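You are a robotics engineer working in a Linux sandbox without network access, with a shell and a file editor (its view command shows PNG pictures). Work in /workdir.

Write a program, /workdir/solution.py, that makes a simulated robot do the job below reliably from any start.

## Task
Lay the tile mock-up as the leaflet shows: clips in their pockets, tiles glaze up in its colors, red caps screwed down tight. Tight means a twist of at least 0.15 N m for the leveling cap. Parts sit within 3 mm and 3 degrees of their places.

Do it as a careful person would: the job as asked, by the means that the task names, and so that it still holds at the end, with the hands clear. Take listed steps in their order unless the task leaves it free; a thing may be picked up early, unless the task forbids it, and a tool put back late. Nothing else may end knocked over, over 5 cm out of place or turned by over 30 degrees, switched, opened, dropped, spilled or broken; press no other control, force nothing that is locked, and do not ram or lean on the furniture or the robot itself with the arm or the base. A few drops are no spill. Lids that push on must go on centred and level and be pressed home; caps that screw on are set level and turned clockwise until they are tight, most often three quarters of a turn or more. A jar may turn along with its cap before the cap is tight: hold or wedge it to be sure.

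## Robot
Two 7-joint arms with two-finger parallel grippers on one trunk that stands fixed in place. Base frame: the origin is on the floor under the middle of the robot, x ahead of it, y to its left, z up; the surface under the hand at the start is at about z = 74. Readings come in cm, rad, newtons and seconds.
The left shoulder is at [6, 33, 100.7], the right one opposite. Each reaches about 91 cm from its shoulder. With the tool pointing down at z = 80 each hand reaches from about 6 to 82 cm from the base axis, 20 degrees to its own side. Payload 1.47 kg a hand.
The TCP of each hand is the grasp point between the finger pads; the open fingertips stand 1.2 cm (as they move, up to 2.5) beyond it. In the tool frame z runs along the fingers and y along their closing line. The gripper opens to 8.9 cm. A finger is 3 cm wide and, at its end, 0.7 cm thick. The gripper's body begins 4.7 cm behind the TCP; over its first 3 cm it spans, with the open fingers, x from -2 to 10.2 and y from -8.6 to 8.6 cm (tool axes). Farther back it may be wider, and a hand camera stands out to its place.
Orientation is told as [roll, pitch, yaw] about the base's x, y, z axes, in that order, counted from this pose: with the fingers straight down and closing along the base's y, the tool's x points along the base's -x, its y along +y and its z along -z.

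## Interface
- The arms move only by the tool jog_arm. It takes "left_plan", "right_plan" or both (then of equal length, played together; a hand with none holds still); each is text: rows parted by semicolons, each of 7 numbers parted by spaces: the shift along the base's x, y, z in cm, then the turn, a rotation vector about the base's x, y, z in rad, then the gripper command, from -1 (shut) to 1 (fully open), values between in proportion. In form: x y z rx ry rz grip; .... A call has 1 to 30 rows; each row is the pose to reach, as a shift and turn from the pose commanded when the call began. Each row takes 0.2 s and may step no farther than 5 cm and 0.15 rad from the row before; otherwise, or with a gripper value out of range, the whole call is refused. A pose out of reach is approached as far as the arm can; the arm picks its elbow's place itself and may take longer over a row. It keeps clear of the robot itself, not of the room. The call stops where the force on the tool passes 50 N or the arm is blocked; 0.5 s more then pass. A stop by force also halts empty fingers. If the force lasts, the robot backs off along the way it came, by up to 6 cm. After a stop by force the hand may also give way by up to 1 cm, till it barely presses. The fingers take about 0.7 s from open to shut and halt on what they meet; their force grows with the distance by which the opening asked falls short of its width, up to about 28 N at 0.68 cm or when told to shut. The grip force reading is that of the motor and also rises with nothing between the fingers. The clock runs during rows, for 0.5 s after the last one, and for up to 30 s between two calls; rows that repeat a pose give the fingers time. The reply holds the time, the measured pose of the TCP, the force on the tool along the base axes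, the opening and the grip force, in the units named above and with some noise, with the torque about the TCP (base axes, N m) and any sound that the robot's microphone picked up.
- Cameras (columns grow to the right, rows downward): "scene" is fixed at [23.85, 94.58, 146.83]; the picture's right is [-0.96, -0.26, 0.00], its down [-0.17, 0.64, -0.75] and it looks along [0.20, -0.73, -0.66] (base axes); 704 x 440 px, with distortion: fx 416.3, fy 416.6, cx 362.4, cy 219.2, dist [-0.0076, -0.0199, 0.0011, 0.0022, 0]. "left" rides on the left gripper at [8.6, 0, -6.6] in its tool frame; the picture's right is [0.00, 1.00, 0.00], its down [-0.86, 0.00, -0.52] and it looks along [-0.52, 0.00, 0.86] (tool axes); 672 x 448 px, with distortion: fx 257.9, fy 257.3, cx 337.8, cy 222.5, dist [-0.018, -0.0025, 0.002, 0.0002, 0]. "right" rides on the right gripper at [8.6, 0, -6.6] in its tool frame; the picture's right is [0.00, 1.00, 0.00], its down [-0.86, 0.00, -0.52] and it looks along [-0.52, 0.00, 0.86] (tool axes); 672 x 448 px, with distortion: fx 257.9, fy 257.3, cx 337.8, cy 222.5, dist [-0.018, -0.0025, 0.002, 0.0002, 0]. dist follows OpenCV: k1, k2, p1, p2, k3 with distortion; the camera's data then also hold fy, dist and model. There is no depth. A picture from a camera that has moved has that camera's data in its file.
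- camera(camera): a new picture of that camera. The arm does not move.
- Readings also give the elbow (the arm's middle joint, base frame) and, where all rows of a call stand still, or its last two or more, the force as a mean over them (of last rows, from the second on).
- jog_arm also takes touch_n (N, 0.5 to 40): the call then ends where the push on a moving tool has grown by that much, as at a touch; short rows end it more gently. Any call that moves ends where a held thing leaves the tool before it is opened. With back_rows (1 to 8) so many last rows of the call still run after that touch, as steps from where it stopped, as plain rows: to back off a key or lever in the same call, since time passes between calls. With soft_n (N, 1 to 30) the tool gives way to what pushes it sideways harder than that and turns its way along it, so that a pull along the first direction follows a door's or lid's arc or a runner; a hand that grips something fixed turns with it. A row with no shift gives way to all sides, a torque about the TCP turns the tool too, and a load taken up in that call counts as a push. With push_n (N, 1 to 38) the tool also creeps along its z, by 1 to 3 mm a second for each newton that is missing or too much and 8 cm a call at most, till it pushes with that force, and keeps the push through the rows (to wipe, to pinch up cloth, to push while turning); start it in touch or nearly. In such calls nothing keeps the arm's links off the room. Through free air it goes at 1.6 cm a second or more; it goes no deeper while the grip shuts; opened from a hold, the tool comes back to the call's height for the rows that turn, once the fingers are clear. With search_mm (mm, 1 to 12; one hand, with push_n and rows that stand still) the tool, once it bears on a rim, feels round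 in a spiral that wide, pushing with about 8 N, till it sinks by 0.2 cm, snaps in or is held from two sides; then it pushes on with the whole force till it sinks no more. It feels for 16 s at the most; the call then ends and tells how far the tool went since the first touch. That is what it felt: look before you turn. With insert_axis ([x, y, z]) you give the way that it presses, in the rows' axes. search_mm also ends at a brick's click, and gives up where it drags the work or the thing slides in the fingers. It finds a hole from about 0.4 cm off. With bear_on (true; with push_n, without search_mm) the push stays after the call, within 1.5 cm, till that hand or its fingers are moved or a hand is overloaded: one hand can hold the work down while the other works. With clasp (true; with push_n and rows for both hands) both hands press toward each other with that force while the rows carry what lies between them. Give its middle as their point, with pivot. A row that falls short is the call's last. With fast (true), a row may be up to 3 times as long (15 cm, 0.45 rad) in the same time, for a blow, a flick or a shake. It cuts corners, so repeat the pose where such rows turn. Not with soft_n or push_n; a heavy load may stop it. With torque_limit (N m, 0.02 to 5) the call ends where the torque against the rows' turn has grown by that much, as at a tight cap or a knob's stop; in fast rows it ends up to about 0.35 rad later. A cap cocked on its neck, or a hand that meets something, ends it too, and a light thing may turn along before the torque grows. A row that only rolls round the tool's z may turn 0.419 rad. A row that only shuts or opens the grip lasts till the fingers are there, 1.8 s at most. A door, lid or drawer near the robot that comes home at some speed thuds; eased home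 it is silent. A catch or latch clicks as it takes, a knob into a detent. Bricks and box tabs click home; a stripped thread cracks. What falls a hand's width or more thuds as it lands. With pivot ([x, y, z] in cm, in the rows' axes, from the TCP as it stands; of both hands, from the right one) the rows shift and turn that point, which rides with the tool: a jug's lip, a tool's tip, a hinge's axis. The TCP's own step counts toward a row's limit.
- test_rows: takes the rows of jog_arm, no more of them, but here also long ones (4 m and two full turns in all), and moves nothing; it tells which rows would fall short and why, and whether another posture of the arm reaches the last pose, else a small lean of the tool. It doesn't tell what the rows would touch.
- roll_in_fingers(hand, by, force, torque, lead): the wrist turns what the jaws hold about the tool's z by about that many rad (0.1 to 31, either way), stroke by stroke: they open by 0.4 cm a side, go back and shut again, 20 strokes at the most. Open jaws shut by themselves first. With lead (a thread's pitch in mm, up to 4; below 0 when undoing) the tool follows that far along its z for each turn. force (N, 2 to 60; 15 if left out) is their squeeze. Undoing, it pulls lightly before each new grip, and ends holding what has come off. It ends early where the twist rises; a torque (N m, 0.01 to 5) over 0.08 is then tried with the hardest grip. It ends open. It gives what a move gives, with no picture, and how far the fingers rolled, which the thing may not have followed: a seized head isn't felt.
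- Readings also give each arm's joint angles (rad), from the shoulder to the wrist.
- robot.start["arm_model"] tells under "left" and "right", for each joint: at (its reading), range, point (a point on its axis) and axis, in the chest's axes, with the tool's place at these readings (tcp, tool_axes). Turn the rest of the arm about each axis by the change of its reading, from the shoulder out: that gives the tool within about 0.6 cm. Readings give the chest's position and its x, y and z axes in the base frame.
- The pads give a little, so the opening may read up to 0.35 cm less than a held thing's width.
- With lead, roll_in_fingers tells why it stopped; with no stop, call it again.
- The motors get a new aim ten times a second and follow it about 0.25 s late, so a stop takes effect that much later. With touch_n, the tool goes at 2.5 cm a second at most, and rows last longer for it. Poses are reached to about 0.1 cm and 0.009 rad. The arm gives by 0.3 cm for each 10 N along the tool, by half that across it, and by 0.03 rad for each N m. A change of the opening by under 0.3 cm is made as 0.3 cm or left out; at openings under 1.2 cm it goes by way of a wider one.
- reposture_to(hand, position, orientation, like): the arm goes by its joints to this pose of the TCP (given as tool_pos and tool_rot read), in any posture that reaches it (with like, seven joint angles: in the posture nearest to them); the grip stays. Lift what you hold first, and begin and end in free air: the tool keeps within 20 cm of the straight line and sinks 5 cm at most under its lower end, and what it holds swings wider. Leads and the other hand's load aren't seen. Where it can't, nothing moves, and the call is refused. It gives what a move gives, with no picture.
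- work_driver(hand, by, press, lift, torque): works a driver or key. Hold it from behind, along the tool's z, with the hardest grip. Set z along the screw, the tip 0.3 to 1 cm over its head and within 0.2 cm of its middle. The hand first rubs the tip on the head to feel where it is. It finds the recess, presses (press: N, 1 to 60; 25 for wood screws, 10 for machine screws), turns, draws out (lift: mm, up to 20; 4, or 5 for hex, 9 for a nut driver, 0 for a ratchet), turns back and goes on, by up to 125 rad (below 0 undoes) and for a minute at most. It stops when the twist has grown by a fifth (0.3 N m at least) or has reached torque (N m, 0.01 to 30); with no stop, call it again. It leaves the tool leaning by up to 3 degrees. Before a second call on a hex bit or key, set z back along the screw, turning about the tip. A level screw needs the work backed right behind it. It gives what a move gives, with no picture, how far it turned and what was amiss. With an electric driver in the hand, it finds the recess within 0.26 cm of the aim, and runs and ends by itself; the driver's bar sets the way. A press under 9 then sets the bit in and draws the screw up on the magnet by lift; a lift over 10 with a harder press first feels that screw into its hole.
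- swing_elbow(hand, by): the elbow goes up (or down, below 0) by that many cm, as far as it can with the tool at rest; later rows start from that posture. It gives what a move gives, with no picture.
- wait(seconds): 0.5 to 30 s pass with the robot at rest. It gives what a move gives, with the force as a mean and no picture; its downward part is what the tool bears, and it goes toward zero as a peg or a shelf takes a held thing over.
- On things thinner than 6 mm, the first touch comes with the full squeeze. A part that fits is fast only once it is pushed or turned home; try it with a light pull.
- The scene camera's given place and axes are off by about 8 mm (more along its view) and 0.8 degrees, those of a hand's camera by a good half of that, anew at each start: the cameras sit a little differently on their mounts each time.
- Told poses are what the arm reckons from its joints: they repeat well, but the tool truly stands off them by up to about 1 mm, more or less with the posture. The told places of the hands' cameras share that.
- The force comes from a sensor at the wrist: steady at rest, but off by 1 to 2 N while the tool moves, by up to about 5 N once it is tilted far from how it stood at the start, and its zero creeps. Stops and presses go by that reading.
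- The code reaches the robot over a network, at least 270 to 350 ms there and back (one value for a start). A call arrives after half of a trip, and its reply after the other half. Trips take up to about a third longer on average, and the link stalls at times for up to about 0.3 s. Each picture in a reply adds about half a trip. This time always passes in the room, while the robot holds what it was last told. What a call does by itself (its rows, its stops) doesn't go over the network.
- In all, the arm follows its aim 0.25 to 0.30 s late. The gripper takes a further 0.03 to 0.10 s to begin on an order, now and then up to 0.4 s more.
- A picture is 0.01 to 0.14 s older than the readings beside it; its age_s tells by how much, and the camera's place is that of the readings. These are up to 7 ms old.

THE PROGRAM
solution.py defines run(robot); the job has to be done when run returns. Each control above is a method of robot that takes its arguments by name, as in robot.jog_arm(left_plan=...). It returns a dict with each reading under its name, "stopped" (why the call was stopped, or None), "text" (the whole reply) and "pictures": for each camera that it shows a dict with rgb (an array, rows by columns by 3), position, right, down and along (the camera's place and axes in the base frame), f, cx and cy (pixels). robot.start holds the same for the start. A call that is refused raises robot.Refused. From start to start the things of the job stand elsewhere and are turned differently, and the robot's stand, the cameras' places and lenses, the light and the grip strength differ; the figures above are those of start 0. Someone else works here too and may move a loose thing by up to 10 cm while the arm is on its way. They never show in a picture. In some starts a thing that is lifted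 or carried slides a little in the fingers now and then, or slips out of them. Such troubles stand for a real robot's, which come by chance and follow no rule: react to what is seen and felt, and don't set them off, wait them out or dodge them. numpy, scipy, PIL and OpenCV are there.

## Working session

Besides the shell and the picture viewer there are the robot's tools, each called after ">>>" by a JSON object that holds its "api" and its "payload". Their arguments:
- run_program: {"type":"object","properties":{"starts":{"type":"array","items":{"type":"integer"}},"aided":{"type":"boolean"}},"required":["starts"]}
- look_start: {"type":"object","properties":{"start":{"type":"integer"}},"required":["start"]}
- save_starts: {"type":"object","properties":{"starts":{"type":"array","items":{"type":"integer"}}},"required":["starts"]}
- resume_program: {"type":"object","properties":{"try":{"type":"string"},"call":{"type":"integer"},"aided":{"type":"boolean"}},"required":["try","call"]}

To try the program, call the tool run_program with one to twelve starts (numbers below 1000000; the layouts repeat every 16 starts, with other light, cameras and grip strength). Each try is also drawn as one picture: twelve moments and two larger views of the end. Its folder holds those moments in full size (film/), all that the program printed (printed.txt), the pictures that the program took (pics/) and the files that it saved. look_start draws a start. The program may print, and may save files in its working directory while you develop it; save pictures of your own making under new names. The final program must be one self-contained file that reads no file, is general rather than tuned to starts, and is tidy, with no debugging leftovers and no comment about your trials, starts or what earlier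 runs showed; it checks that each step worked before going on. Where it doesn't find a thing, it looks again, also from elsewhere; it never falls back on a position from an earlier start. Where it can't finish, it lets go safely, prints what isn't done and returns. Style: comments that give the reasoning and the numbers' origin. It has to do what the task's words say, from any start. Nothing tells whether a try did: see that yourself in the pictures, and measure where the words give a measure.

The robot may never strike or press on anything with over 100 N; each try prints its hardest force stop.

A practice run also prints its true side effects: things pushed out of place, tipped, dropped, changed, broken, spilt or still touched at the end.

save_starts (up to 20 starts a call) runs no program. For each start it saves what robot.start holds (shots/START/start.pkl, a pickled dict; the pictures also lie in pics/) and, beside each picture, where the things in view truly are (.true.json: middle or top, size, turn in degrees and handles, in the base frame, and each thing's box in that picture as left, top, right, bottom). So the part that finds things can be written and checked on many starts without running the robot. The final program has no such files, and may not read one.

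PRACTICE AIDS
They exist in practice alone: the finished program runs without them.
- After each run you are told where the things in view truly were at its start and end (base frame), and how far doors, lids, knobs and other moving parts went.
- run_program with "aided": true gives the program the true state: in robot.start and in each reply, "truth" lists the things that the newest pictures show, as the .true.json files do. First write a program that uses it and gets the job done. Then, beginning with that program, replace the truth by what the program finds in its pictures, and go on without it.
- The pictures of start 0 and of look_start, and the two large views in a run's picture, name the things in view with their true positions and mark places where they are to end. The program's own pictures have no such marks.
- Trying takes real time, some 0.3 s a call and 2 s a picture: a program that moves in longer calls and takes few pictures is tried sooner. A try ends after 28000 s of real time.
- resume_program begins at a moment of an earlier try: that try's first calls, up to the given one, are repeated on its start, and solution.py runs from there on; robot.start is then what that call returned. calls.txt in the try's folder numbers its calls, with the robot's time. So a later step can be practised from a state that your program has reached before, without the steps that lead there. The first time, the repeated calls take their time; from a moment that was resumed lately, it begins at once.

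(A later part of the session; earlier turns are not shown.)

```bash
cd /workdir && ls && wc -l src/*
```

```text
__pycache__
base.py
build.sh
colstat.py
fitgeo.py
g.pkl
geo.py
meas2.py
mont.py
mr.pkl
pics
plot.py
runs
shots
solution.py
src
start0
t_vis.py
v
  164 src/a_head.py
  575 src/b_vision.py
  227 src/c_motion.py
  175 src/d_setup.py
   18 src/dev.py
   10 src/x_survey.py
 1169 total
```

```bash
cd /workdir && cat src/a_head.py src/b_vision.py
```

```text
"""Lay the tile mock-up as its leaflet shows: clips, four rows of tiles, caps.

Lengths are in cm, angles in rad, forces in N, and places in the base frame unless said
otherwise. The file runs from the things' shapes over seeing and moving to the job itself.
"""
import math
from collections import namedtuple
from itertools import product

import cv2
import numpy as np
from scipy.spatial.transform import Rotation

# --------------------------------------------------------------------------------------
# Geometry
# --------------------------------------------------------------------------------------

UP = np.array([0.0, 0.0, 1.0])


def turn(vector):
    """Rotation matrix of a rotation vector."""
    return cv2.Rodrigues(np.asarray(vector, float))[0]


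def turn_vector(matrix):
    return Rotation.from_matrix(matrix).as_rotvec()


def wrap(angle, period=2 * math.pi):
    return (angle + period / 2) % period - period / 2


def ramp(value, zero, one):
    """Rises from 0 at value == zero to 1 at value == one."""
    return np.clip((value - zero) / (one - zero), 0, 1)


def norm(vector):
    return np.linalg.norm(vector, axis=-1)


class Pose:
    """A frame: its axes (the columns of R) and its origin t."""

    def __init__(self, t=(0, 0, 0), R=np.eye(3)):
        self.t, self.R = np.array(t, float), R

    @staticmethod
    def level(x, y, z, yaw=0.0):
        return Pose((x, y, z), turn(yaw * UP))

    def __call__(self, points):
        return np.asarray(points) @ self.R.T + self.t

    def local(self, points):
        return (np.asarray(points) - self.t) @ self.R

    def __mul__(self, other):
        return Pose(self(other.t), self.R @ other.R)

    def inverse(self):
        return Pose(-self.t @ self.R, self.R.T)

    def shifted(self, shift):
        return Pose(self.t + shift, self.R)

    def nudged(self, step):
        """Shifted by step[:3] and turned by step[3:], both in the frame's own axes."""
        return self * Pose(step[:3], turn(step[3:]))

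    @property
    def yaw(self):
        """Read off the y axis, which stays level when a part or the tool leans."""
        return math.atan2(-self.R[0, 1], self.R[1, 1])

    @property
    def tilt(self):
        return math.acos(min(1.0, self.R[2, 2]))


def box(half_x, half_y, bottom, top):
    return np.array(list(product((-half_x, half_x), (-half_y, half_y), (bottom, top))))


def circle(radius, z, count=24):
    angle = np.arange(count) * 2 * math.pi / count
    return np.c_[radius * np.cos(angle), radius * np.sin(angle), np.full(count, z)]


# --------------------------------------------------------------------------------------
# The things of the job. Their sizes were measured with the hand cameras and by touch.
# --------------------------------------------------------------------------------------

TABLE_GUESS = 74.0                  # as the task tells it; the fingers then feel it out

# The board's frame lies on the floor of its cells, in the middle of the tile field, with
# x to the right and y away from the label.
BOARD_FLOOR = 1.4                   # floor over the table
BOARD_X, BOARD_FRONT, BOARD_BACK = 17.0, -13.7, 12.5
LABEL_X, LABEL_FRONT, LABEL_BACK = 7.5, -13.4, -11.8
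RIB_HEIGHT, RIB_HALF = 0.4, 0.167   # ridges in the 0.5 cm joints, triangular in section
POCKET_HALF, POCKET_DEPTH = (1.55, 1.75), 0.3
POCKETS = ((-3.9, 5.5), (11.6, 5.5), (-11.6, -5.5), (3.9, -5.5))
RIBS = ([((-15.3, y), (15.3, y)) for y in (-5.5, 0.0, 5.5)]
        + [((x, y - 2.6), (x, y + 2.6)) for y in (8.25, -2.75) for x in (-7.75, 7.75)]
        + [((0.0, y - 2.6), (0.0, y + 2.6)) for y in (2.75, -8.25)])

# The leaflet's steps 3 to 6: one row each, from the back of the board to its label. The
# half tiles of a row come first, while the fingers still have room at their ends.
ROWS = ((("yellow", -11.625, 8.25), ("orange", 11.625, 8.25), ("white", 0.0, 8.25)),
        (("white", -7.75, 2.75), ("teal", 7.75, 2.75)),
        (("orange", -11.625, -2.75), ("yellow", 11.625, -2.75), ("teal", 0.0, -2.75)),
        (("teal", -7.75, -8.25), ("white", 7.75, -8.25)))

# A part's frame lies in the middle of its underside, with x along a tile or a clip's stem.
TILE_HEIGHT, TILE_HALF_WIDTH = 1.0, 2.5
TILE_HALF_LENGTH = {"white": 7.5, "teal": 7.5, "orange": 3.625, "yellow": 3.625}
GLAZE_DEPTH = 0.35                  # how far the colour runs down a tile's sides
PLATE_HALF, PLATE_HEIGHT = (1.5, 1.7), 0.3
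STEM_HALF, CLIP_HEIGHT = (0.65, 0.18), 3.9
CAP_FLANGE, CAP_BODY, CAP_BORE, CAP_HEIGHT = 2.0, 1.5, 0.7, 2.7
STOCK = {"clip": 4, "white": 3, "teal": 3, "orange": 2, "yellow": 2, "cap": 4}

# Each shape is a list of convex pieces, given by their corners.
SHAPES = {kind: [box(half, TILE_HALF_WIDTH, 0, TILE_HEIGHT)]
          for kind, half in TILE_HALF_LENGTH.items()}
SHAPES["clip"] = [box(*PLATE_HALF, 0, PLATE_HEIGHT), box(*STEM_HALF, 0, CLIP_HEIGHT)]
SHAPES["cap"] = [np.r_[circle(CAP_FLANGE, 0), circle(CAP_FLANGE, 0.25), circle(CAP_BODY, 0.7)],
                 np.r_[circle(CAP_BODY, 0), circle(CAP_BODY, CAP_HEIGHT)]]

# The leaflet is an A3 sheet on a stand. Its frame lies on the table under the middle of
# its lower edge, with x pointing to the back.
SHEET_WIDTH, SHEET_HEIGHT, SHEET_LEAN = 42.0, 29.7, math.radians(30)
SHEET = Pose((0, 0, 0.4), turn((0, SHEET_LEAN, 0)))


class Part:
    def __init__(self, kind, pose, score=1.0, distance=0.0):
        self.kind, self.pose = kind, pose
        self.score, self.distance = score, distance     # how well, from how far it was seen

    def pieces(self):
        return [self.pose(piece) for piece in SHAPES[self.kind]]


def finger_length(opening):
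    """How far the fingertips stand beyond the TCP.

    The fingers swing on 5.5 cm links, which gives the 1.2 cm (open) to 2.5 cm of the data.
    """
    return 2.5 - 5.5 + math.sqrt(5.5 ** 2 - (opening / 2 - 0.9) ** 2)


def finger_pieces(opening):
    """Both fingers and their links in the tool's frame, as the hand's camera sees them."""
    tip, half = finger_length(opening), opening / 2
    pad = [(half, tip), (half + 0.8, tip), (half, tip - 4.2), (half + 1.5, tip - 4.2)]
    link = [(half, tip - 4.0), (half + 1.6, tip - 3.6), (half + 3.3, tip - 5.5),
            (half + 3.3, -6.0), (half - 1.0, -6.0)]
    return [np.array([(x, side * y, z) for y, z in outline for x in (-1.55, 1.55)])
            for outline in (pad, link) for side in (-1, 1)]


# --------------------------------------------------------------------------------------
# Pictures
# --------------------------------------------------------------------------------------

# Mixes of red, green and blue in which a thing is brighter than what lies round it.
CONTRAST = {"grey": (0.33, 0.34, 0.33), "white": (0, 0.2, 0.8), "clip": (0, 0.2, 0.8),
            "teal": (-1, 0.5, 0.5), "orange": (1, -1, 0), "yellow": (0.3, 0.7, -1),
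            "cap": (0.7, -1.4, 0.4), "board": (-1.4, 0, 1.6)}


def sample(image, pixels):
    """The image's values at an array of pixel places; 0 outside it."""
    shape = pixels.shape[:-1]
    grid = np.float32(pixels).reshape(shape[0], -1, 2)
    return cv2.remap(image, grid, None, cv2.INTER_LINEAR).reshape(shape + image.shape[2:])


def fill_hull(mask, pixels, value=1):
    hull = cv2.convexHull(np.int32(np.round(pixels * 8)))
    cv2.fillConvexPoly(mask, hull, value, shift=3)


def grown(mask, pixels):
    kernel = cv2.getStructuringElement(cv2.MORPH_ELLIPSE, (2 * pixels + 1, 2 * pixels + 1))
    return cv2.dilate(mask, kernel)


class Camera:
    """What has been learnt about one camera in this start."""

    def __init__(self):
        self.mount = np.zeros(6)    # how it sits off its told pose, as for Pose.nudged
        self.calibrated = False
        self.wood = None            # the table's tint in its pictures


class View:
    """One picture and the camera's model. tool and opening belong to a hand's camera."""

    def __init__(self, picture, camera, tool=None, opening=None):
        self.camera, self.tool, self.opening = camera, tool, opening
        axes = np.array([picture[name] for name in ("right", "down", "along")], float)
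        self.told = Pose(picture["position"], axes.T)
        self.pose = self.told.nudged(camera.mount)
        self.focal = np.array([picture["f"], picture.get("fy", picture["f"])])
        self.centre = np.array([picture["cx"], picture["cy"]])
        self.dist = np.array(picture.get("dist", np.zeros(5)), float)
        self.rgb = cv2.GaussianBlur(np.float32(picture["rgb"]), (0, 0), 0.6)
        self.channels = {}

    def project(self, points):
        local = self.pose.local(points)
        # The lens's polynomial folds back far outside the picture, so rays are held in.
        flat = local[..., :2] / np.maximum(local[..., 2:], 1e-3)
        flat /= np.maximum(1, norm(flat) / 2.4)[..., None]
        x, y = flat[..., 0], flat[..., 1]
        k1, k2, p1, p2, k3 = self.dist
        r2 = x * x + y * y
        radial = 1 + r2 * (k1 + r2 * (k2 + r2 * k3))
        bent = np.stack([x * radial + 2 * p1 * x * y + p2 * (r2 + 2 * x * x),
                         y * radial + 2 * p2 * x * y + p1 * (r2 + 2 * y * y)], -1)
        return bent * self.focal + self.centre

    def channel(self, name):
        if name not in self.channels:
            self.channels[name] = self.rgb @ np.float32(CONTRAST[name])
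        return self.channels[name]

    def clear(self, pieces=()):
        """1 where neither the fingers nor the given convex pieces are in the picture."""
        mask = np.zeros(self.rgb.shape[:2], np.uint8)
        if self.tool is not None:
            for piece in finger_pieces(self.opening):
                fill_hull(mask, self.project(self.tool(piece)))
            # A mount that is still unknown, some 0.6 cm off, moves the fingers by 18 px.
            mask = grown(mask, 1 if self.camera.calibrated else 18)
        for piece in pieces:
            if self.pose.local(piece)[:, 2].max() > 0:
                fill_hull(mask, self.project(piece))
        mask[[0, -1]] = mask[:, [0, -1]] = 1
        return np.float32(1 - grown(mask, 1))


class Plan:
    """A view laid flat onto the level plane at height z: rows run along y, columns along x."""

    def __init__(self, view, low, high, z, step, pieces=()):
        self.view, self.low, self.z, self.step = view, np.array(low, float), z, step
        x, y = np.meshgrid(*(np.arange(a, b, step) for a, b in zip(low, high)))
        self.points = np.dstack([x, y, np.full_like(x, z)])
        pixels = view.project(self.points)
        self.rgb = sample(view.rgb, pixels)
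        self.seen = np.float32(sample(view.clear(pieces), pixels) > 0.99)

    def cells(self, points):
        """Where points off the plane appear on it, in columns and rows."""
        eye = self.view.pose.t
        scale = (eye[2] - self.z) / np.maximum(eye[2] - points[:, 2:], 0.5)
        return ((eye + (points - eye) * scale)[:, :2] - self.low) / self.step


def tint(rgb):
    """Log ratios red to green and blue to green, which hardly change with the light's level."""
    log = np.log(rgb + 4)
    return log[..., [0, 2]] - log[..., 1:2]


# --------------------------------------------------------------------------------------
# Fitting a known shape to the edges in a picture
# --------------------------------------------------------------------------------------

# Points on a thing's edges, the edges' directions, and the ways to their brighter side.
Edges = namedtuple("Edges", "points along bright channel")
# share: the part of the edge points in view that the picture bears out; spread: the
# standard error of each of the pose's six numbers.
Fit = namedtuple("Fit", "pose share count spread")


def straight_edge(start, end, bright, channel, spacing=0.5):
    start, end = np.array(start, float), np.array(end, float)
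    count = max(2, round(norm(end - start) / spacing))
    points = start + np.outer((np.arange(count) + 0.5) / count, end - start)
    return Edges(points, np.tile((end - start) / norm(end - start), (count, 1)),
                 np.tile(np.array(bright, float), (count, 1)), np.full(count, channel, "U8"))


def rectangle_edges(half_x, half_y, z, channel, spacing=0.5, hole=False):
    """The four sides, each with its outward direction. The rounded corners are left out."""
    for outward in np.array([(1, 0, 0), (0, 1, 0), (-1, 0, 0), (0, -1, 0)], float):
        middle = outward * (half_x, half_y, 0) + z * UP
        half = np.cross(UP, outward) * (half_x - 0.25, half_y - 0.25, 0)
        bright = outward if hole else -outward
        yield straight_edge(middle - half, middle + half, bright, channel, spacing), outward


def round_edge(radius, z, channel, hole=False):
    points = circle(radius, z, 40)
    outward = points * (1, 1, 0) / radius
    return Edges(points, np.cross(UP, outward), outward if hole else -outward,
                 np.full(len(points), channel, "U8"))


def joined(edges):
    return Edges(*map(np.concatenate, zip(*edges)))


def some(edges, keep):
    return Edges(*(field[keep] for field in edges))


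def placed(edges, pose):
    return Edges(pose(edges.points), edges.along @ pose.R.T, edges.bright @ pose.R.T,
                 edges.channel)


def behind(points, eye, piece, margin=0.12):
    """Which points have a convex piece, which stands over them, between them and the eye."""
    def flat(p):
        return np.float32((p - eye)[:, :2] / np.maximum(eye[2] - p[:, 2:], 0.5))
    hull = cv2.convexHull(flat(piece))
    return np.array([cv2.pointPolygonTest(hull, tuple(map(float, p)), True) > -margin / eye[2]
                     for p in flat(points)], bool)


def part_edges(kind, eye):
    """The edges of a part that show clearly from the eye; all in the part's frame."""
    if kind == "clip":
        # The stem takes on the colour of what it stands on, so only the plate is used.
        plate = joined(side for side, _ in rectangle_edges(*PLATE_HALF, PLATE_HEIGHT, kind, 0.2))
        return some(plate, ~behind(plate.points, eye, SHAPES[kind][1]))
    if kind == "cap":
        foot, top = round_edge(CAP_FLANGE, 0, kind), round_edge(CAP_BODY, CAP_HEIGHT, kind)
        near = ((foot.points - eye) * foot.bright).sum(1) > 0
        foot.points[~near, 2] = 0.25
        return joined([some(foot, ~behind(foot.points, eye, SHAPES[kind][1])),
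                       some(top, ((top.points - eye) * top.bright).sum(1) < 0),
                       round_edge(CAP_BORE, CAP_HEIGHT, kind, hole=True)])
    sides = []
    for side, outward in rectangle_edges(TILE_HALF_LENGTH[kind], TILE_HALF_WIDTH, TILE_HEIGHT,
                                         kind, 0.3):
        # Where a side faces the eye, colour ends with the glaze, but white with the light.
        if kind != "white" and (eye - side.points[0]) @ outward > 0:
            side.points[:, 2] -= GLAZE_DEPTH
        sides.append(side)
    return joined(sides)


def board_edges(eye):
    """The ribs, pockets, label and outline as seen from the eye; all in the board's frame."""
    edges = []
    for (start, end), side in product(RIBS, (-1, 1)):
< truncated lines 356-444 >
...        return Fit(guess, 0.0, 0, np.ones(6))
        points, pixels, across = edges.points[found], pixels[found], across[found]

        def misfit(step):
            return ((view.project(guess.nudged(step)(points)) - pixels) * across).sum(1)

        x, errors = solve(misfit, x, spread, max(0.8, reach / 2))
    count = int((abs(misfit(x)) < 1.0).sum())
    return Fit(guess.nudged(x), count / in_view.sum(), count, errors)


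LYING = (0.5, 0.5, 0, 0, 0, 0.2)    # prior spread of a part that lies flat at a known height


def fit_part(view, part, spread=LYING, others=(), reaches=(6, 3, 2)):
    spread = np.array(spread, float)
    if part.kind == "cap":
        spread[5] = 0               # it is round
    return fit_edges(view, part.pose, lambda eye: part_edges(part.kind, eye), spread,
                     view.clear(others), reaches)


def fit_board(view, guess, spread, laid=(), others=(), reaches=(6, 3, 2)):
    """laid are the parts that sit on the board, with their poses in its frame."""
    pieces = [guess(piece) for part in laid for piece in part.pieces()]
    return fit_edges(view, guess, board_edges, spread, view.clear([*pieces, *others]), reaches)


def calibrate(views, board, height_spread):
    """Finds a hand camera's mount and the board's pose from several views of the bare board.

    Each view's own fit gives the camera's pose over the board. Views that are turned
    against each other then part the mount's error from the board's place. Each view may
    also be off by the arm's own error. Returns the board's pose, or None.
    """
    camera = views[0].camera
    traced = []
    for view in views:
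        fit = fit_board(view, board, (1, 1, 1, 0.02, 0.02, 0.03), reaches=(20, 12, 6, 3, 2))
        if fit.share > 0.6 and fit.count > 80:
            edges = board_edges(fit.pose.local(view.pose.t))
            pixels, across, _, found = trace(view, placed(edges, fit.pose), view.clear(), 2)
            traced.append((view, edges.points[found], pixels[found], across[found]))
    if len(traced) < len(views) - 1:
        return None

    def misfit(x):
        parts = []
        for (view, points, pixels, across), slip in zip(traced, x[12:].reshape(-1, 3)):
            view.pose = view.told.shifted(slip).nudged(x[:6])
            parts.append(((view.project(board.nudged(x[6:12])(points)) - pixels) * across).sum(1))
        return np.concatenate(parts)

    spread = np.r_[0.5, 0.5, 1, [0.01] * 3, 2, 2, height_spread, 0, 0, 0.05,
                   [0.04] * 3 * len(traced)]
    x = np.zeros(len(spread))
    for scale in (30, 5, 1):
        x, _ = solve(misfit, x, spread, scale)
    # Had the board been moved between the views, no mount would suit them all.
    agreed = np.median(abs(misfit(x))) < 0.45 and abs(x[12:]).max() < 0.15
    if agreed:
        camera.mount, camera.calibrated = x[:6], True
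    for view in views:
        view.pose = view.told.nudged(camera.mount)
    return board.nudged(x[6:12]) if agreed else None


# --------------------------------------------------------------------------------------
# Searching a picture for the board, the leaflet and the parts
# --------------------------------------------------------------------------------------

WORKSPACE = ((12.0, -72.0), (102.0, 82.0))      # what the arms can get at, and some more


def correlate(image, kernel):
    return cv2.filter2D(image, -1, kernel, borderType=cv2.BORDER_CONSTANT)


def search_board(view, floor, laid=(), others=()):
    """Matches a drawing of the board, in every turn, to the view. Returns (score, pose)."""
    step, size = 0.4, 113
    plan = Plan(view, *WORKSPACE, floor, step, others)

    def lines(grey, seen):
        log = np.log(grey + 10) * seen
        near, far = (cv2.GaussianBlur(log, (0, 0), s) / (cv2.GaussianBlur(seen, (0, 0), s) + 1e-3)
                     for s in (1, 4))
        return np.clip(near - far, -0.3, 0.3) * seen

    def cells(points):
        return np.asarray(points)[:, :2] * 4 / step + 2 * size - 0.5

    # Drawn four times as fine, in the things' rough grey levels.
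    drawing = np.full((4 * size, 4 * size), 150, np.float32)
    inside = np.zeros_like(drawing)
    fill_hull(inside, cells(list(product((-BOARD_X, BOARD_X), (BOARD_FRONT, BOARD_BACK)))))
    fill_hull(drawing, cells(list(product((-LABEL_X, LABEL_X), (LABEL_FRONT, LABEL_BACK)))), 185)
    for ends in RIBS:
        fill_hull(drawing, cells(np.vstack([box(0.2, 0.2, 0, 0) + (*end, 0) for end in ends])), 50)
    for pocket in POCKETS:
        fill_hull(drawing, cells(box(*POCKET_HALF, 0, 0) + (*pocket, 0)), 45)
    greys = {"clip": 190, "white": 210, "teal": 90, "orange": 120, "yellow": 140, "cap": 70}
    for part in laid:
        fill_hull(drawing, cells(part.pieces()[0]), greys[part.kind])
    drawing, inside = (cv2.resize(image, (size, size), interpolation=cv2.INTER_AREA)
                       for image in (drawing, inside))
    pattern = lines(drawing, inside)
    picture = lines(plan.rgb.mean(2), plan.seen)
    best = (0.0, None)
    for degrees in range(0, 360, 3):
        matrix = cv2.getRotationMatrix2D((size // 2, size // 2), -degrees, 1)
        kernel, area = (cv2.warpAffine(image, matrix, (size, size)) for image in (pattern, inside))
        # A normalised correlation that counts unseen parts of the board against a match.
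        energy = np.maximum(correlate(picture ** 2, area), 0.1 * (kernel ** 2).sum())
        score = correlate(picture, kernel) / np.sqrt(energy * (kernel ** 2).sum())
        cell = np.unravel_index(score.argmax(), score.shape)
        if score[cell] > best[0]:
            best = (float(score[cell]), Pose.level(*plan.points[cell], math.radians(degrees)))
    return best


def leaflet_pattern():
    """Points on the sheet, in the leaflet's frame, and how light the print is there."""
    print_ = np.ones((298, 421), np.float32)        # mm, from the sheet's lower left corner
    step = np.array([(46, 246), (119, 231), (103, 186), (31, 201)])
    for index in range(7):
        fill_hull(print_, step + (134 * (index % 3), -87.5 * (index // 3)), 0.65 if index else 0.4)
    fill_hull(print_, np.array([(173, 87), (265, 69), (246, 12), (153, 31)]), 0.4)
    print_[10:80, 299:388] = 0.4                    # the view from above
    print_[274:292, 14:203] = 0.6                   # the title
    across, up = (a.ravel() for a in np.meshgrid(np.arange(6, 420, 17), np.arange(5, 297, 17)))
    points = SHEET(np.c_[np.zeros(len(up)), SHEET_WIDTH / 2 - across / 10, up / 10])
    return points, cv2.GaussianBlur(print_, (0, 0), 4)[up, across]


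def search_leaflet(views, table, near=None):
    """Matches the leaflet's print to the views. Returns (score, pose).

    Without a pose to look near, it is sought all over the table, facing the robot.
    """
    points, shades = leaflet_pattern()
    images = [(view, cv2.GaussianBlur(np.log(view.channel("white") + 10), (0, 0), 1.5),
               view.clear()) for view in views]

    def scores(places):
        cos, sin = np.cos(places[:, 2:]), np.sin(places[:, 2:])
        x, y, z = points.T
        world = np.dstack([places[:, :1] + cos * x - sin * y, places[:, 1:2] + sin * x + cos * y,
                           table + z + 0 * cos])
        total = np.zeros(len(places))
        for view, image, clear in images:
            pixels = view.project(world)
            seen = sample(clear, pixels) > 0.99
            count = seen.sum(1, keepdims=True) + 1e-6
            a, b = ((v - (v * seen).sum(1, keepdims=True) / count) * seen
                    for v in (sample(image, pixels), shades))
            match = (a * b).sum(1) / np.sqrt((a * a).sum(1) * (b * b).sum(1) + 1e-6)
            total += match * np.sqrt(count[:, 0] / len(points))
        return total / len(images)

    if near is None:
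        grid = product(np.arange(50, 100, 1.5), np.arange(-30, 45, 1.5), np.arange(-0.5, 0.6, 0.1))
        places = np.array(list(grid))
        places = places[np.argsort(np.concatenate(
            [scores(chunk) for chunk in np.array_split(places, 20)]))[-8:]]
    else:
        places = np.array([[*near.t[:2], near.yaw]])
    moves = np.array(list(product((-1, 0, 1), repeat=3))) * (1, 1, 0.06)
    for size in (1, 0.6, 0.4, 0.25, 0.15, 0.1):
        trials = places[:, None] + size * moves
        score = scores(trials.reshape(-1, 3)).reshape(len(places), -1)
        places = trials[np.arange(len(places)), score.argmax(1)]
    x, y, yaw = places[score.max(1).argmax()]
    return float(score.max()), Pose.level(x, y, table, yaw)


def leaflet_pieces(pose):
    """The sheet in strips (the lens bends its long edges), with the stand behind it."""
    strips = []
    for y, z in product(np.arange(-3, 3) * SHEET_WIDTH / 6, np.arange(4) * SHEET_HEIGHT / 4):
        front = SHEET(box(0.3, SHEET_WIDTH / 12 + 0.3, z - 0.4, z + SHEET_HEIGHT / 4 + 0.3)
                      + (0, y + SHEET_WIDTH / 12, 0))
        strips.append(pose(np.r_[front, front * (1, 1, 0) + (3, 0, 0)]))
    return strips


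def wood_tint(view, board):
    """The table's tint, from a band round the board, where most of what shows is table."""
    plan = Plan(view, board.t[:2] - (14, 40), board.t[:2] + (14, 40), board.t[2] - BOARD_FLOOR, 0.5)
    beside = (np.abs(board.local(plan.points)[..., :2]) > (BOARD_X + 2, 15)).any(2)
    return np.median(tint(plan.rgb[beside & (plan.seen > 0)]), 0)


def colour_maps(plan, board):
    """For each kind of part, how much each cell of the plan has its colour, from 0 to 1.

    The tints are taken against the table's, which cancels the camera's and the light's
    cast. Each ramp lies in the gap between two of the things' tints.
    """
    red, blue = np.moveaxis(tint(plan.rgb) - plan.view.camera.wood, -1, 0)
    light = np.log(plan.rgb[..., 1] + 4)
    seen = plan.seen > 0
    wood = seen & (abs(blue - red) < 0.1) & (abs(red) < 0.1)
    level = np.median(light[wood]) if wood.sum() > 50 else 5.0
    lit = ramp(plan.rgb.max(2), 25, 45)     # tints of near black are only grain
    white = ramp(blue - red, 0.07, 0.17) * ramp(red, -0.45, -0.3) * ramp(light - level, -0.6, -0.3)
    # The board has the same tint as a white part; there only the lightness tells.
    local = board.local(plan.points)
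    on_board = (abs(local[..., 0]) < BOARD_X + 1) & (abs(local[..., 1] + 0.6) < 14.1)
    if (on_board & seen).sum() > 50:
        grey = on_board & seen & (white > 0.5)
        floor = np.percentile(light[grey], 40) if grey.any() else level
        white[on_board] *= ramp(light[on_board] - floor, 0.1, 0.22)
    maps = {"teal": ramp(red, -0.25, -0.42),
            "yellow": ramp(blue + red, -0.2, -0.4) * ramp(red, 0.3, 0.2),
            "orange": ramp(red, 0.17, 0.28) * ramp(red, 0.78, 0.62),
            "cap": ramp(red, 0.55, 0.72), "white": white, "clip": white}
    return {kind: np.float32(value * lit * plan.seen) for kind, value in maps.items()}


def match_part(plan, colour, kind, place):
    """The best match of a part's outline near a place: its colour within, none just outside."""
    extent = {"clip": 3.0, "cap": 5.0}.get(kind) or TILE_HALF_LENGTH[kind] + 1.5
    half = round(extent / plan.step) + 3
    margin = round(0.7 * extent / plan.step)
    column, row = np.round((place[:2] - plan.low) / plan.step).astype(int)
    place = np.r_[plan.low + plan.step * np.array([column, row]), place[2]]
    size = 2 * (half + margin) + 1
    colour, seen = (np.pad(image, half + margin)[row:row + size, column:column + size]
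                    for image in (colour, plan.seen))
    best = (0.0, None)
    for yaw in np.radians([0] if kind == "cap" else np.arange(0, 180, 9 if kind == "clip" else 4)):
        masks = []
        for piece in Part(kind, Pose.level(*place, yaw)).pieces():
            masks.append(np.zeros((2 * half + 1, 2 * half + 1), np.uint8))
            if kind in TILE_HALF_LENGTH:
                piece = piece[1::2]                 # the glazed face
            fill_hull(masks[-1], plan.cells(piece) - (column - half, row - half))
        whole = np.max(masks, 0)
        inside = masks[0] * (1 - masks[1]) if kind == "clip" else whole
        outside = grown(whole, 4) - grown(whole, 1)
        sums = [cv2.matchTemplate(image, np.float32(mask), cv2.TM_CCORR)
                for mask in (inside, outside) for image in (colour, seen)]
        # At least 70 % of the part and of its surroundings must be in view to count in full.
        score = (sums[0] / np.maximum(sums[1], 0.7 * inside.sum())
                 - sums[2] / np.maximum(sums[3], 1)) * ramp(sums[3] / outside.sum(), 0, 0.5)
        j, i = np.unravel_index(score.argmax(), score.shape)
        if score[j, i] > best[0]:
            shift = plan.step * np.array([i - margin, j - margin, 0])
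            best = (float(score[j, i]), Pose.level(*(place + shift), yaw))
    return best


def search_parts(view, board, hidden, farthest=70):
    """The loose parts that a view shows lying on the table. hidden: pieces to leave out.

    Returns them and the plan that was searched.
    """
    table = board.t[2] - BOARD_FLOOR
    eye = view.pose.t
    # Flatter than about 25 degrees, a look tells little.
    radius = min(farthest, 2.1 * (eye[2] - table))
    low, high = np.maximum(WORKSPACE[0], eye[:2] - radius), np.minimum(WORKSPACE[1], eye[:2] + radius)
    plan = Plan(view, low, high, table + 0.5, 0.2, hidden)
    found = []
    for kind, colour in colour_maps(plan, board).items():
        least, most = {"clip": (3, 45), "cap": (6, 120)}.get(kind) or (
            3.5 * TILE_HALF_LENGTH[kind], 50 * TILE_HALF_LENGTH[kind])
        width = 9 if kind == "white" else 3         # clips and streaks are too thin for tiles
        blobs = cv2.morphologyEx(np.uint8(colour > 0.5), cv2.MORPH_OPEN, np.ones((width, width)))
        _, _, stats, centres = cv2.connectedComponentsWithStats(blobs)
        for area, centre in zip(stats[1:, 4] * plan.step ** 2, centres[1:]):
            if not least < area < most:
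                continue
            score, pose = match_part(plan, colour, kind, np.r_[low + centre * plan.step, table])
            if score < 0.4:
                continue
            fit = fit_part(view, Part(kind, pose), others=hidden, reaches=(4, 2, 2))
            distance = norm(fit.pose.t - eye)
            if fit.share > 0.55 and norm(fit.pose.t - pose.t) < 1 and distance < farthest:
                found.append(Part(kind, fit.pose, score * fit.share, distance))
    # Two parts can't lie in one place: glare on a glaze, for one, also looks white.
    found.sort(key=lambda part: -part.score - 0.3 * (part.kind != "clip"))
    kept = []
    for part in found:
        if not any(overlap(part, other) for other in kept):
            kept.append(part)
    return kept, plan


def overlap(a, b):
    """Whether two parts' footprints share more than a sliver."""
    outlines = [cv2.convexHull(np.float32(part.pieces()[0][:, :2])) for part in (a, b)]
    return cv2.intersectConvexConvex(*outlines)[0] > 2.0
```

```bash
cd /workdir && sed -n 185,285p src/b_vision.py
```

```text
    return joined(sides)


def board_edges(eye):
    """The ribs, pockets, label and outline as seen from the eye; all in the board's frame."""
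    edges = []
    for (start, end), side in product(RIBS, (-1, 1)):
        across = side * np.cross(UP, np.r_[np.subtract(end, start), 0])
        across /= norm(across)
        rib = straight_edge((*start, 0), (*end, 0), across, "grey", 0.8)
        # A rib's outline is its foot, or its ridge where that covers the foot.
        ridge = (rib.points - eye) @ across * RIB_HEIGHT / (eye[2] - RIB_HEIGHT) > RIB_HALF
        rib.points[ridge, 2] = RIB_HEIGHT
        rib.points[~ridge] += RIB_HALF * across
        gaps = np.abs(rib.points[:, None, :2] - POCKETS).max(2).min(1) < 2.1
        edges.append(some(rib, ~gaps))
    for x, y in POCKETS:
        for side, _ in rectangle_edges(*POCKET_HALF, 0, "grey", 0.4, hole=True):
            edges.append(placed(some(side, abs(side.points[:, 1]) > 0.6), Pose((x, y, 0))))
    label = Pose((0, (LABEL_FRONT + LABEL_BACK) / 2, 0))
    for side, _ in rectangle_edges(LABEL_X, (LABEL_BACK - LABEL_FRONT) / 2, 0, "grey"):
        edges.append(placed(side, label))
    outline = Pose((0, (BOARD_FRONT + BOARD_BACK) / 2, 0))
    for side, outward in rectangle_edges(BOARD_X, (BOARD_BACK - BOARD_FRONT) / 2, 0, "board", 1):
        side = placed(side, outline)
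        if (eye - side.points[0]) @ outward < 0:
            edges.append(side)
    return joined(edges)


def trace(view, edges, clear, reach):
    """Looks across each expected edge point, reach px to either side, for the real edge.

    Returns the places found, the directions looked along, which points are in view and at
    which of them an edge was found.
    """
    pixels = view.project(edges.points)
    along = view.project(edges.points + 0.02 * edges.along) - pixels
    along /= norm(along)[:, None] + 1e-9
    across = along[:, ::-1] * (-1, 1)
    bright = view.project(edges.points + 0.02 * edges.bright) - pixels
    across *= np.sign((bright * across).sum(1))[:, None]
    offsets = np.arange(-reach - 1, reach + 1.01, 0.25)
    line = pixels[:, None] + across[:, None] * offsets[:, None]
    free = sample(clear, line) > 0.99
    middle = len(offsets) // 2
    in_view = free[:, middle - 4:middle + 5].all(1)
    profile = np.zeros(free.shape, np.float32)
    for name in np.unique(edges.channel):
        rows = edges.channel == name
        profile[rows] = sum(sample(view.channel(name), line[rows] + k * along[rows, None])
                            for k in (-1, 0, 1)) / 3
    slope = (profile[:, 4:] - profile[:, :-4]) * (free[:, 4:] & free[:, :-4])
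    offsets = offsets[2:-2]
    peak = (slope * np.exp(-0.5 * (offsets / reach) ** 2))[:, 1:-1].argmax(1) + 1
    rows = np.arange(len(peak))
    for _ in range(2):      # the weighting shifts a peak a little, so climb to the true one
        peak = np.clip(peak + np.argmax([slope[rows, peak + k] for k in (-1, 0, 1)], 0) - 1,
                       1, len(offsets) - 2)
    before, top, after = (slope[rows, peak + k] for k in (-1, 0, 1))
    fine = np.clip(0.5 * (before - after) / np.minimum(before - 2 * top + after, -1e-6), -1, 1)
    # 4 grey levels a pixel is well over the grain and the wood's own figure.
    found = in_view & (top > 4) & (top >= np.maximum(before, after))
    return pixels + across * (offsets[peak] + 0.25 * fine)[:, None], across, in_view, found


def solve(misfit, x, spread, scale):
    """Robust least squares of a misfit in pixels, with x held near 0 by a prior spread.

    Entries with a spread of 0 stay as they are. Returns x and its standard errors.
    """
    x, free = np.array(x, float), np.flatnonzero(spread)
    prior = np.diag(np.asarray(spread, float)[free] ** -2.0)
    first = misfit(x)
    jacobian = np.stack([(misfit(x + 1e-4 * step) - first) / 1e-4
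                         for step in np.eye(len(x))[free]], 1)
    for _ in range(4):
        residual = misfit(x)
        # Neighbouring points share their errors, so each counts as good to 1 px only.
        weighted = jacobian.T / (1 + (residual / scale) ** 2) ** 2
        covariance = np.linalg.inv(weighted @ jacobian + prior)
        x[free] -= covariance @ (weighted @ residual + prior @ x[free])
    errors = np.zeros(len(x))
    errors[free] = np.sqrt(np.diag(covariance))
    return x, errors


def fit_edges(view, guess, edges_from, spread, clear, reaches=(6, 3, 2)):
    """Moves a pose, within a prior spread in its own axes, till its edges match the view."""
    x = np.zeros(6)
    for reach in reaches:
        pose = guess.nudged(x)
        edges = edges_from(pose.local(view.pose.t))
        pixels, across, in_view, found = trace(view, placed(edges, pose), clear, reach)
        if found.sum() < 8:
            return Fit(guess, 0.0, 0, np.ones(6))
        points, pixels, across = edges.points[found], pixels[found], across[found]

        def misfit(step):
            return ((view.project(guess.nudged(step)(points)) - pixels) * across).sum(1)
```

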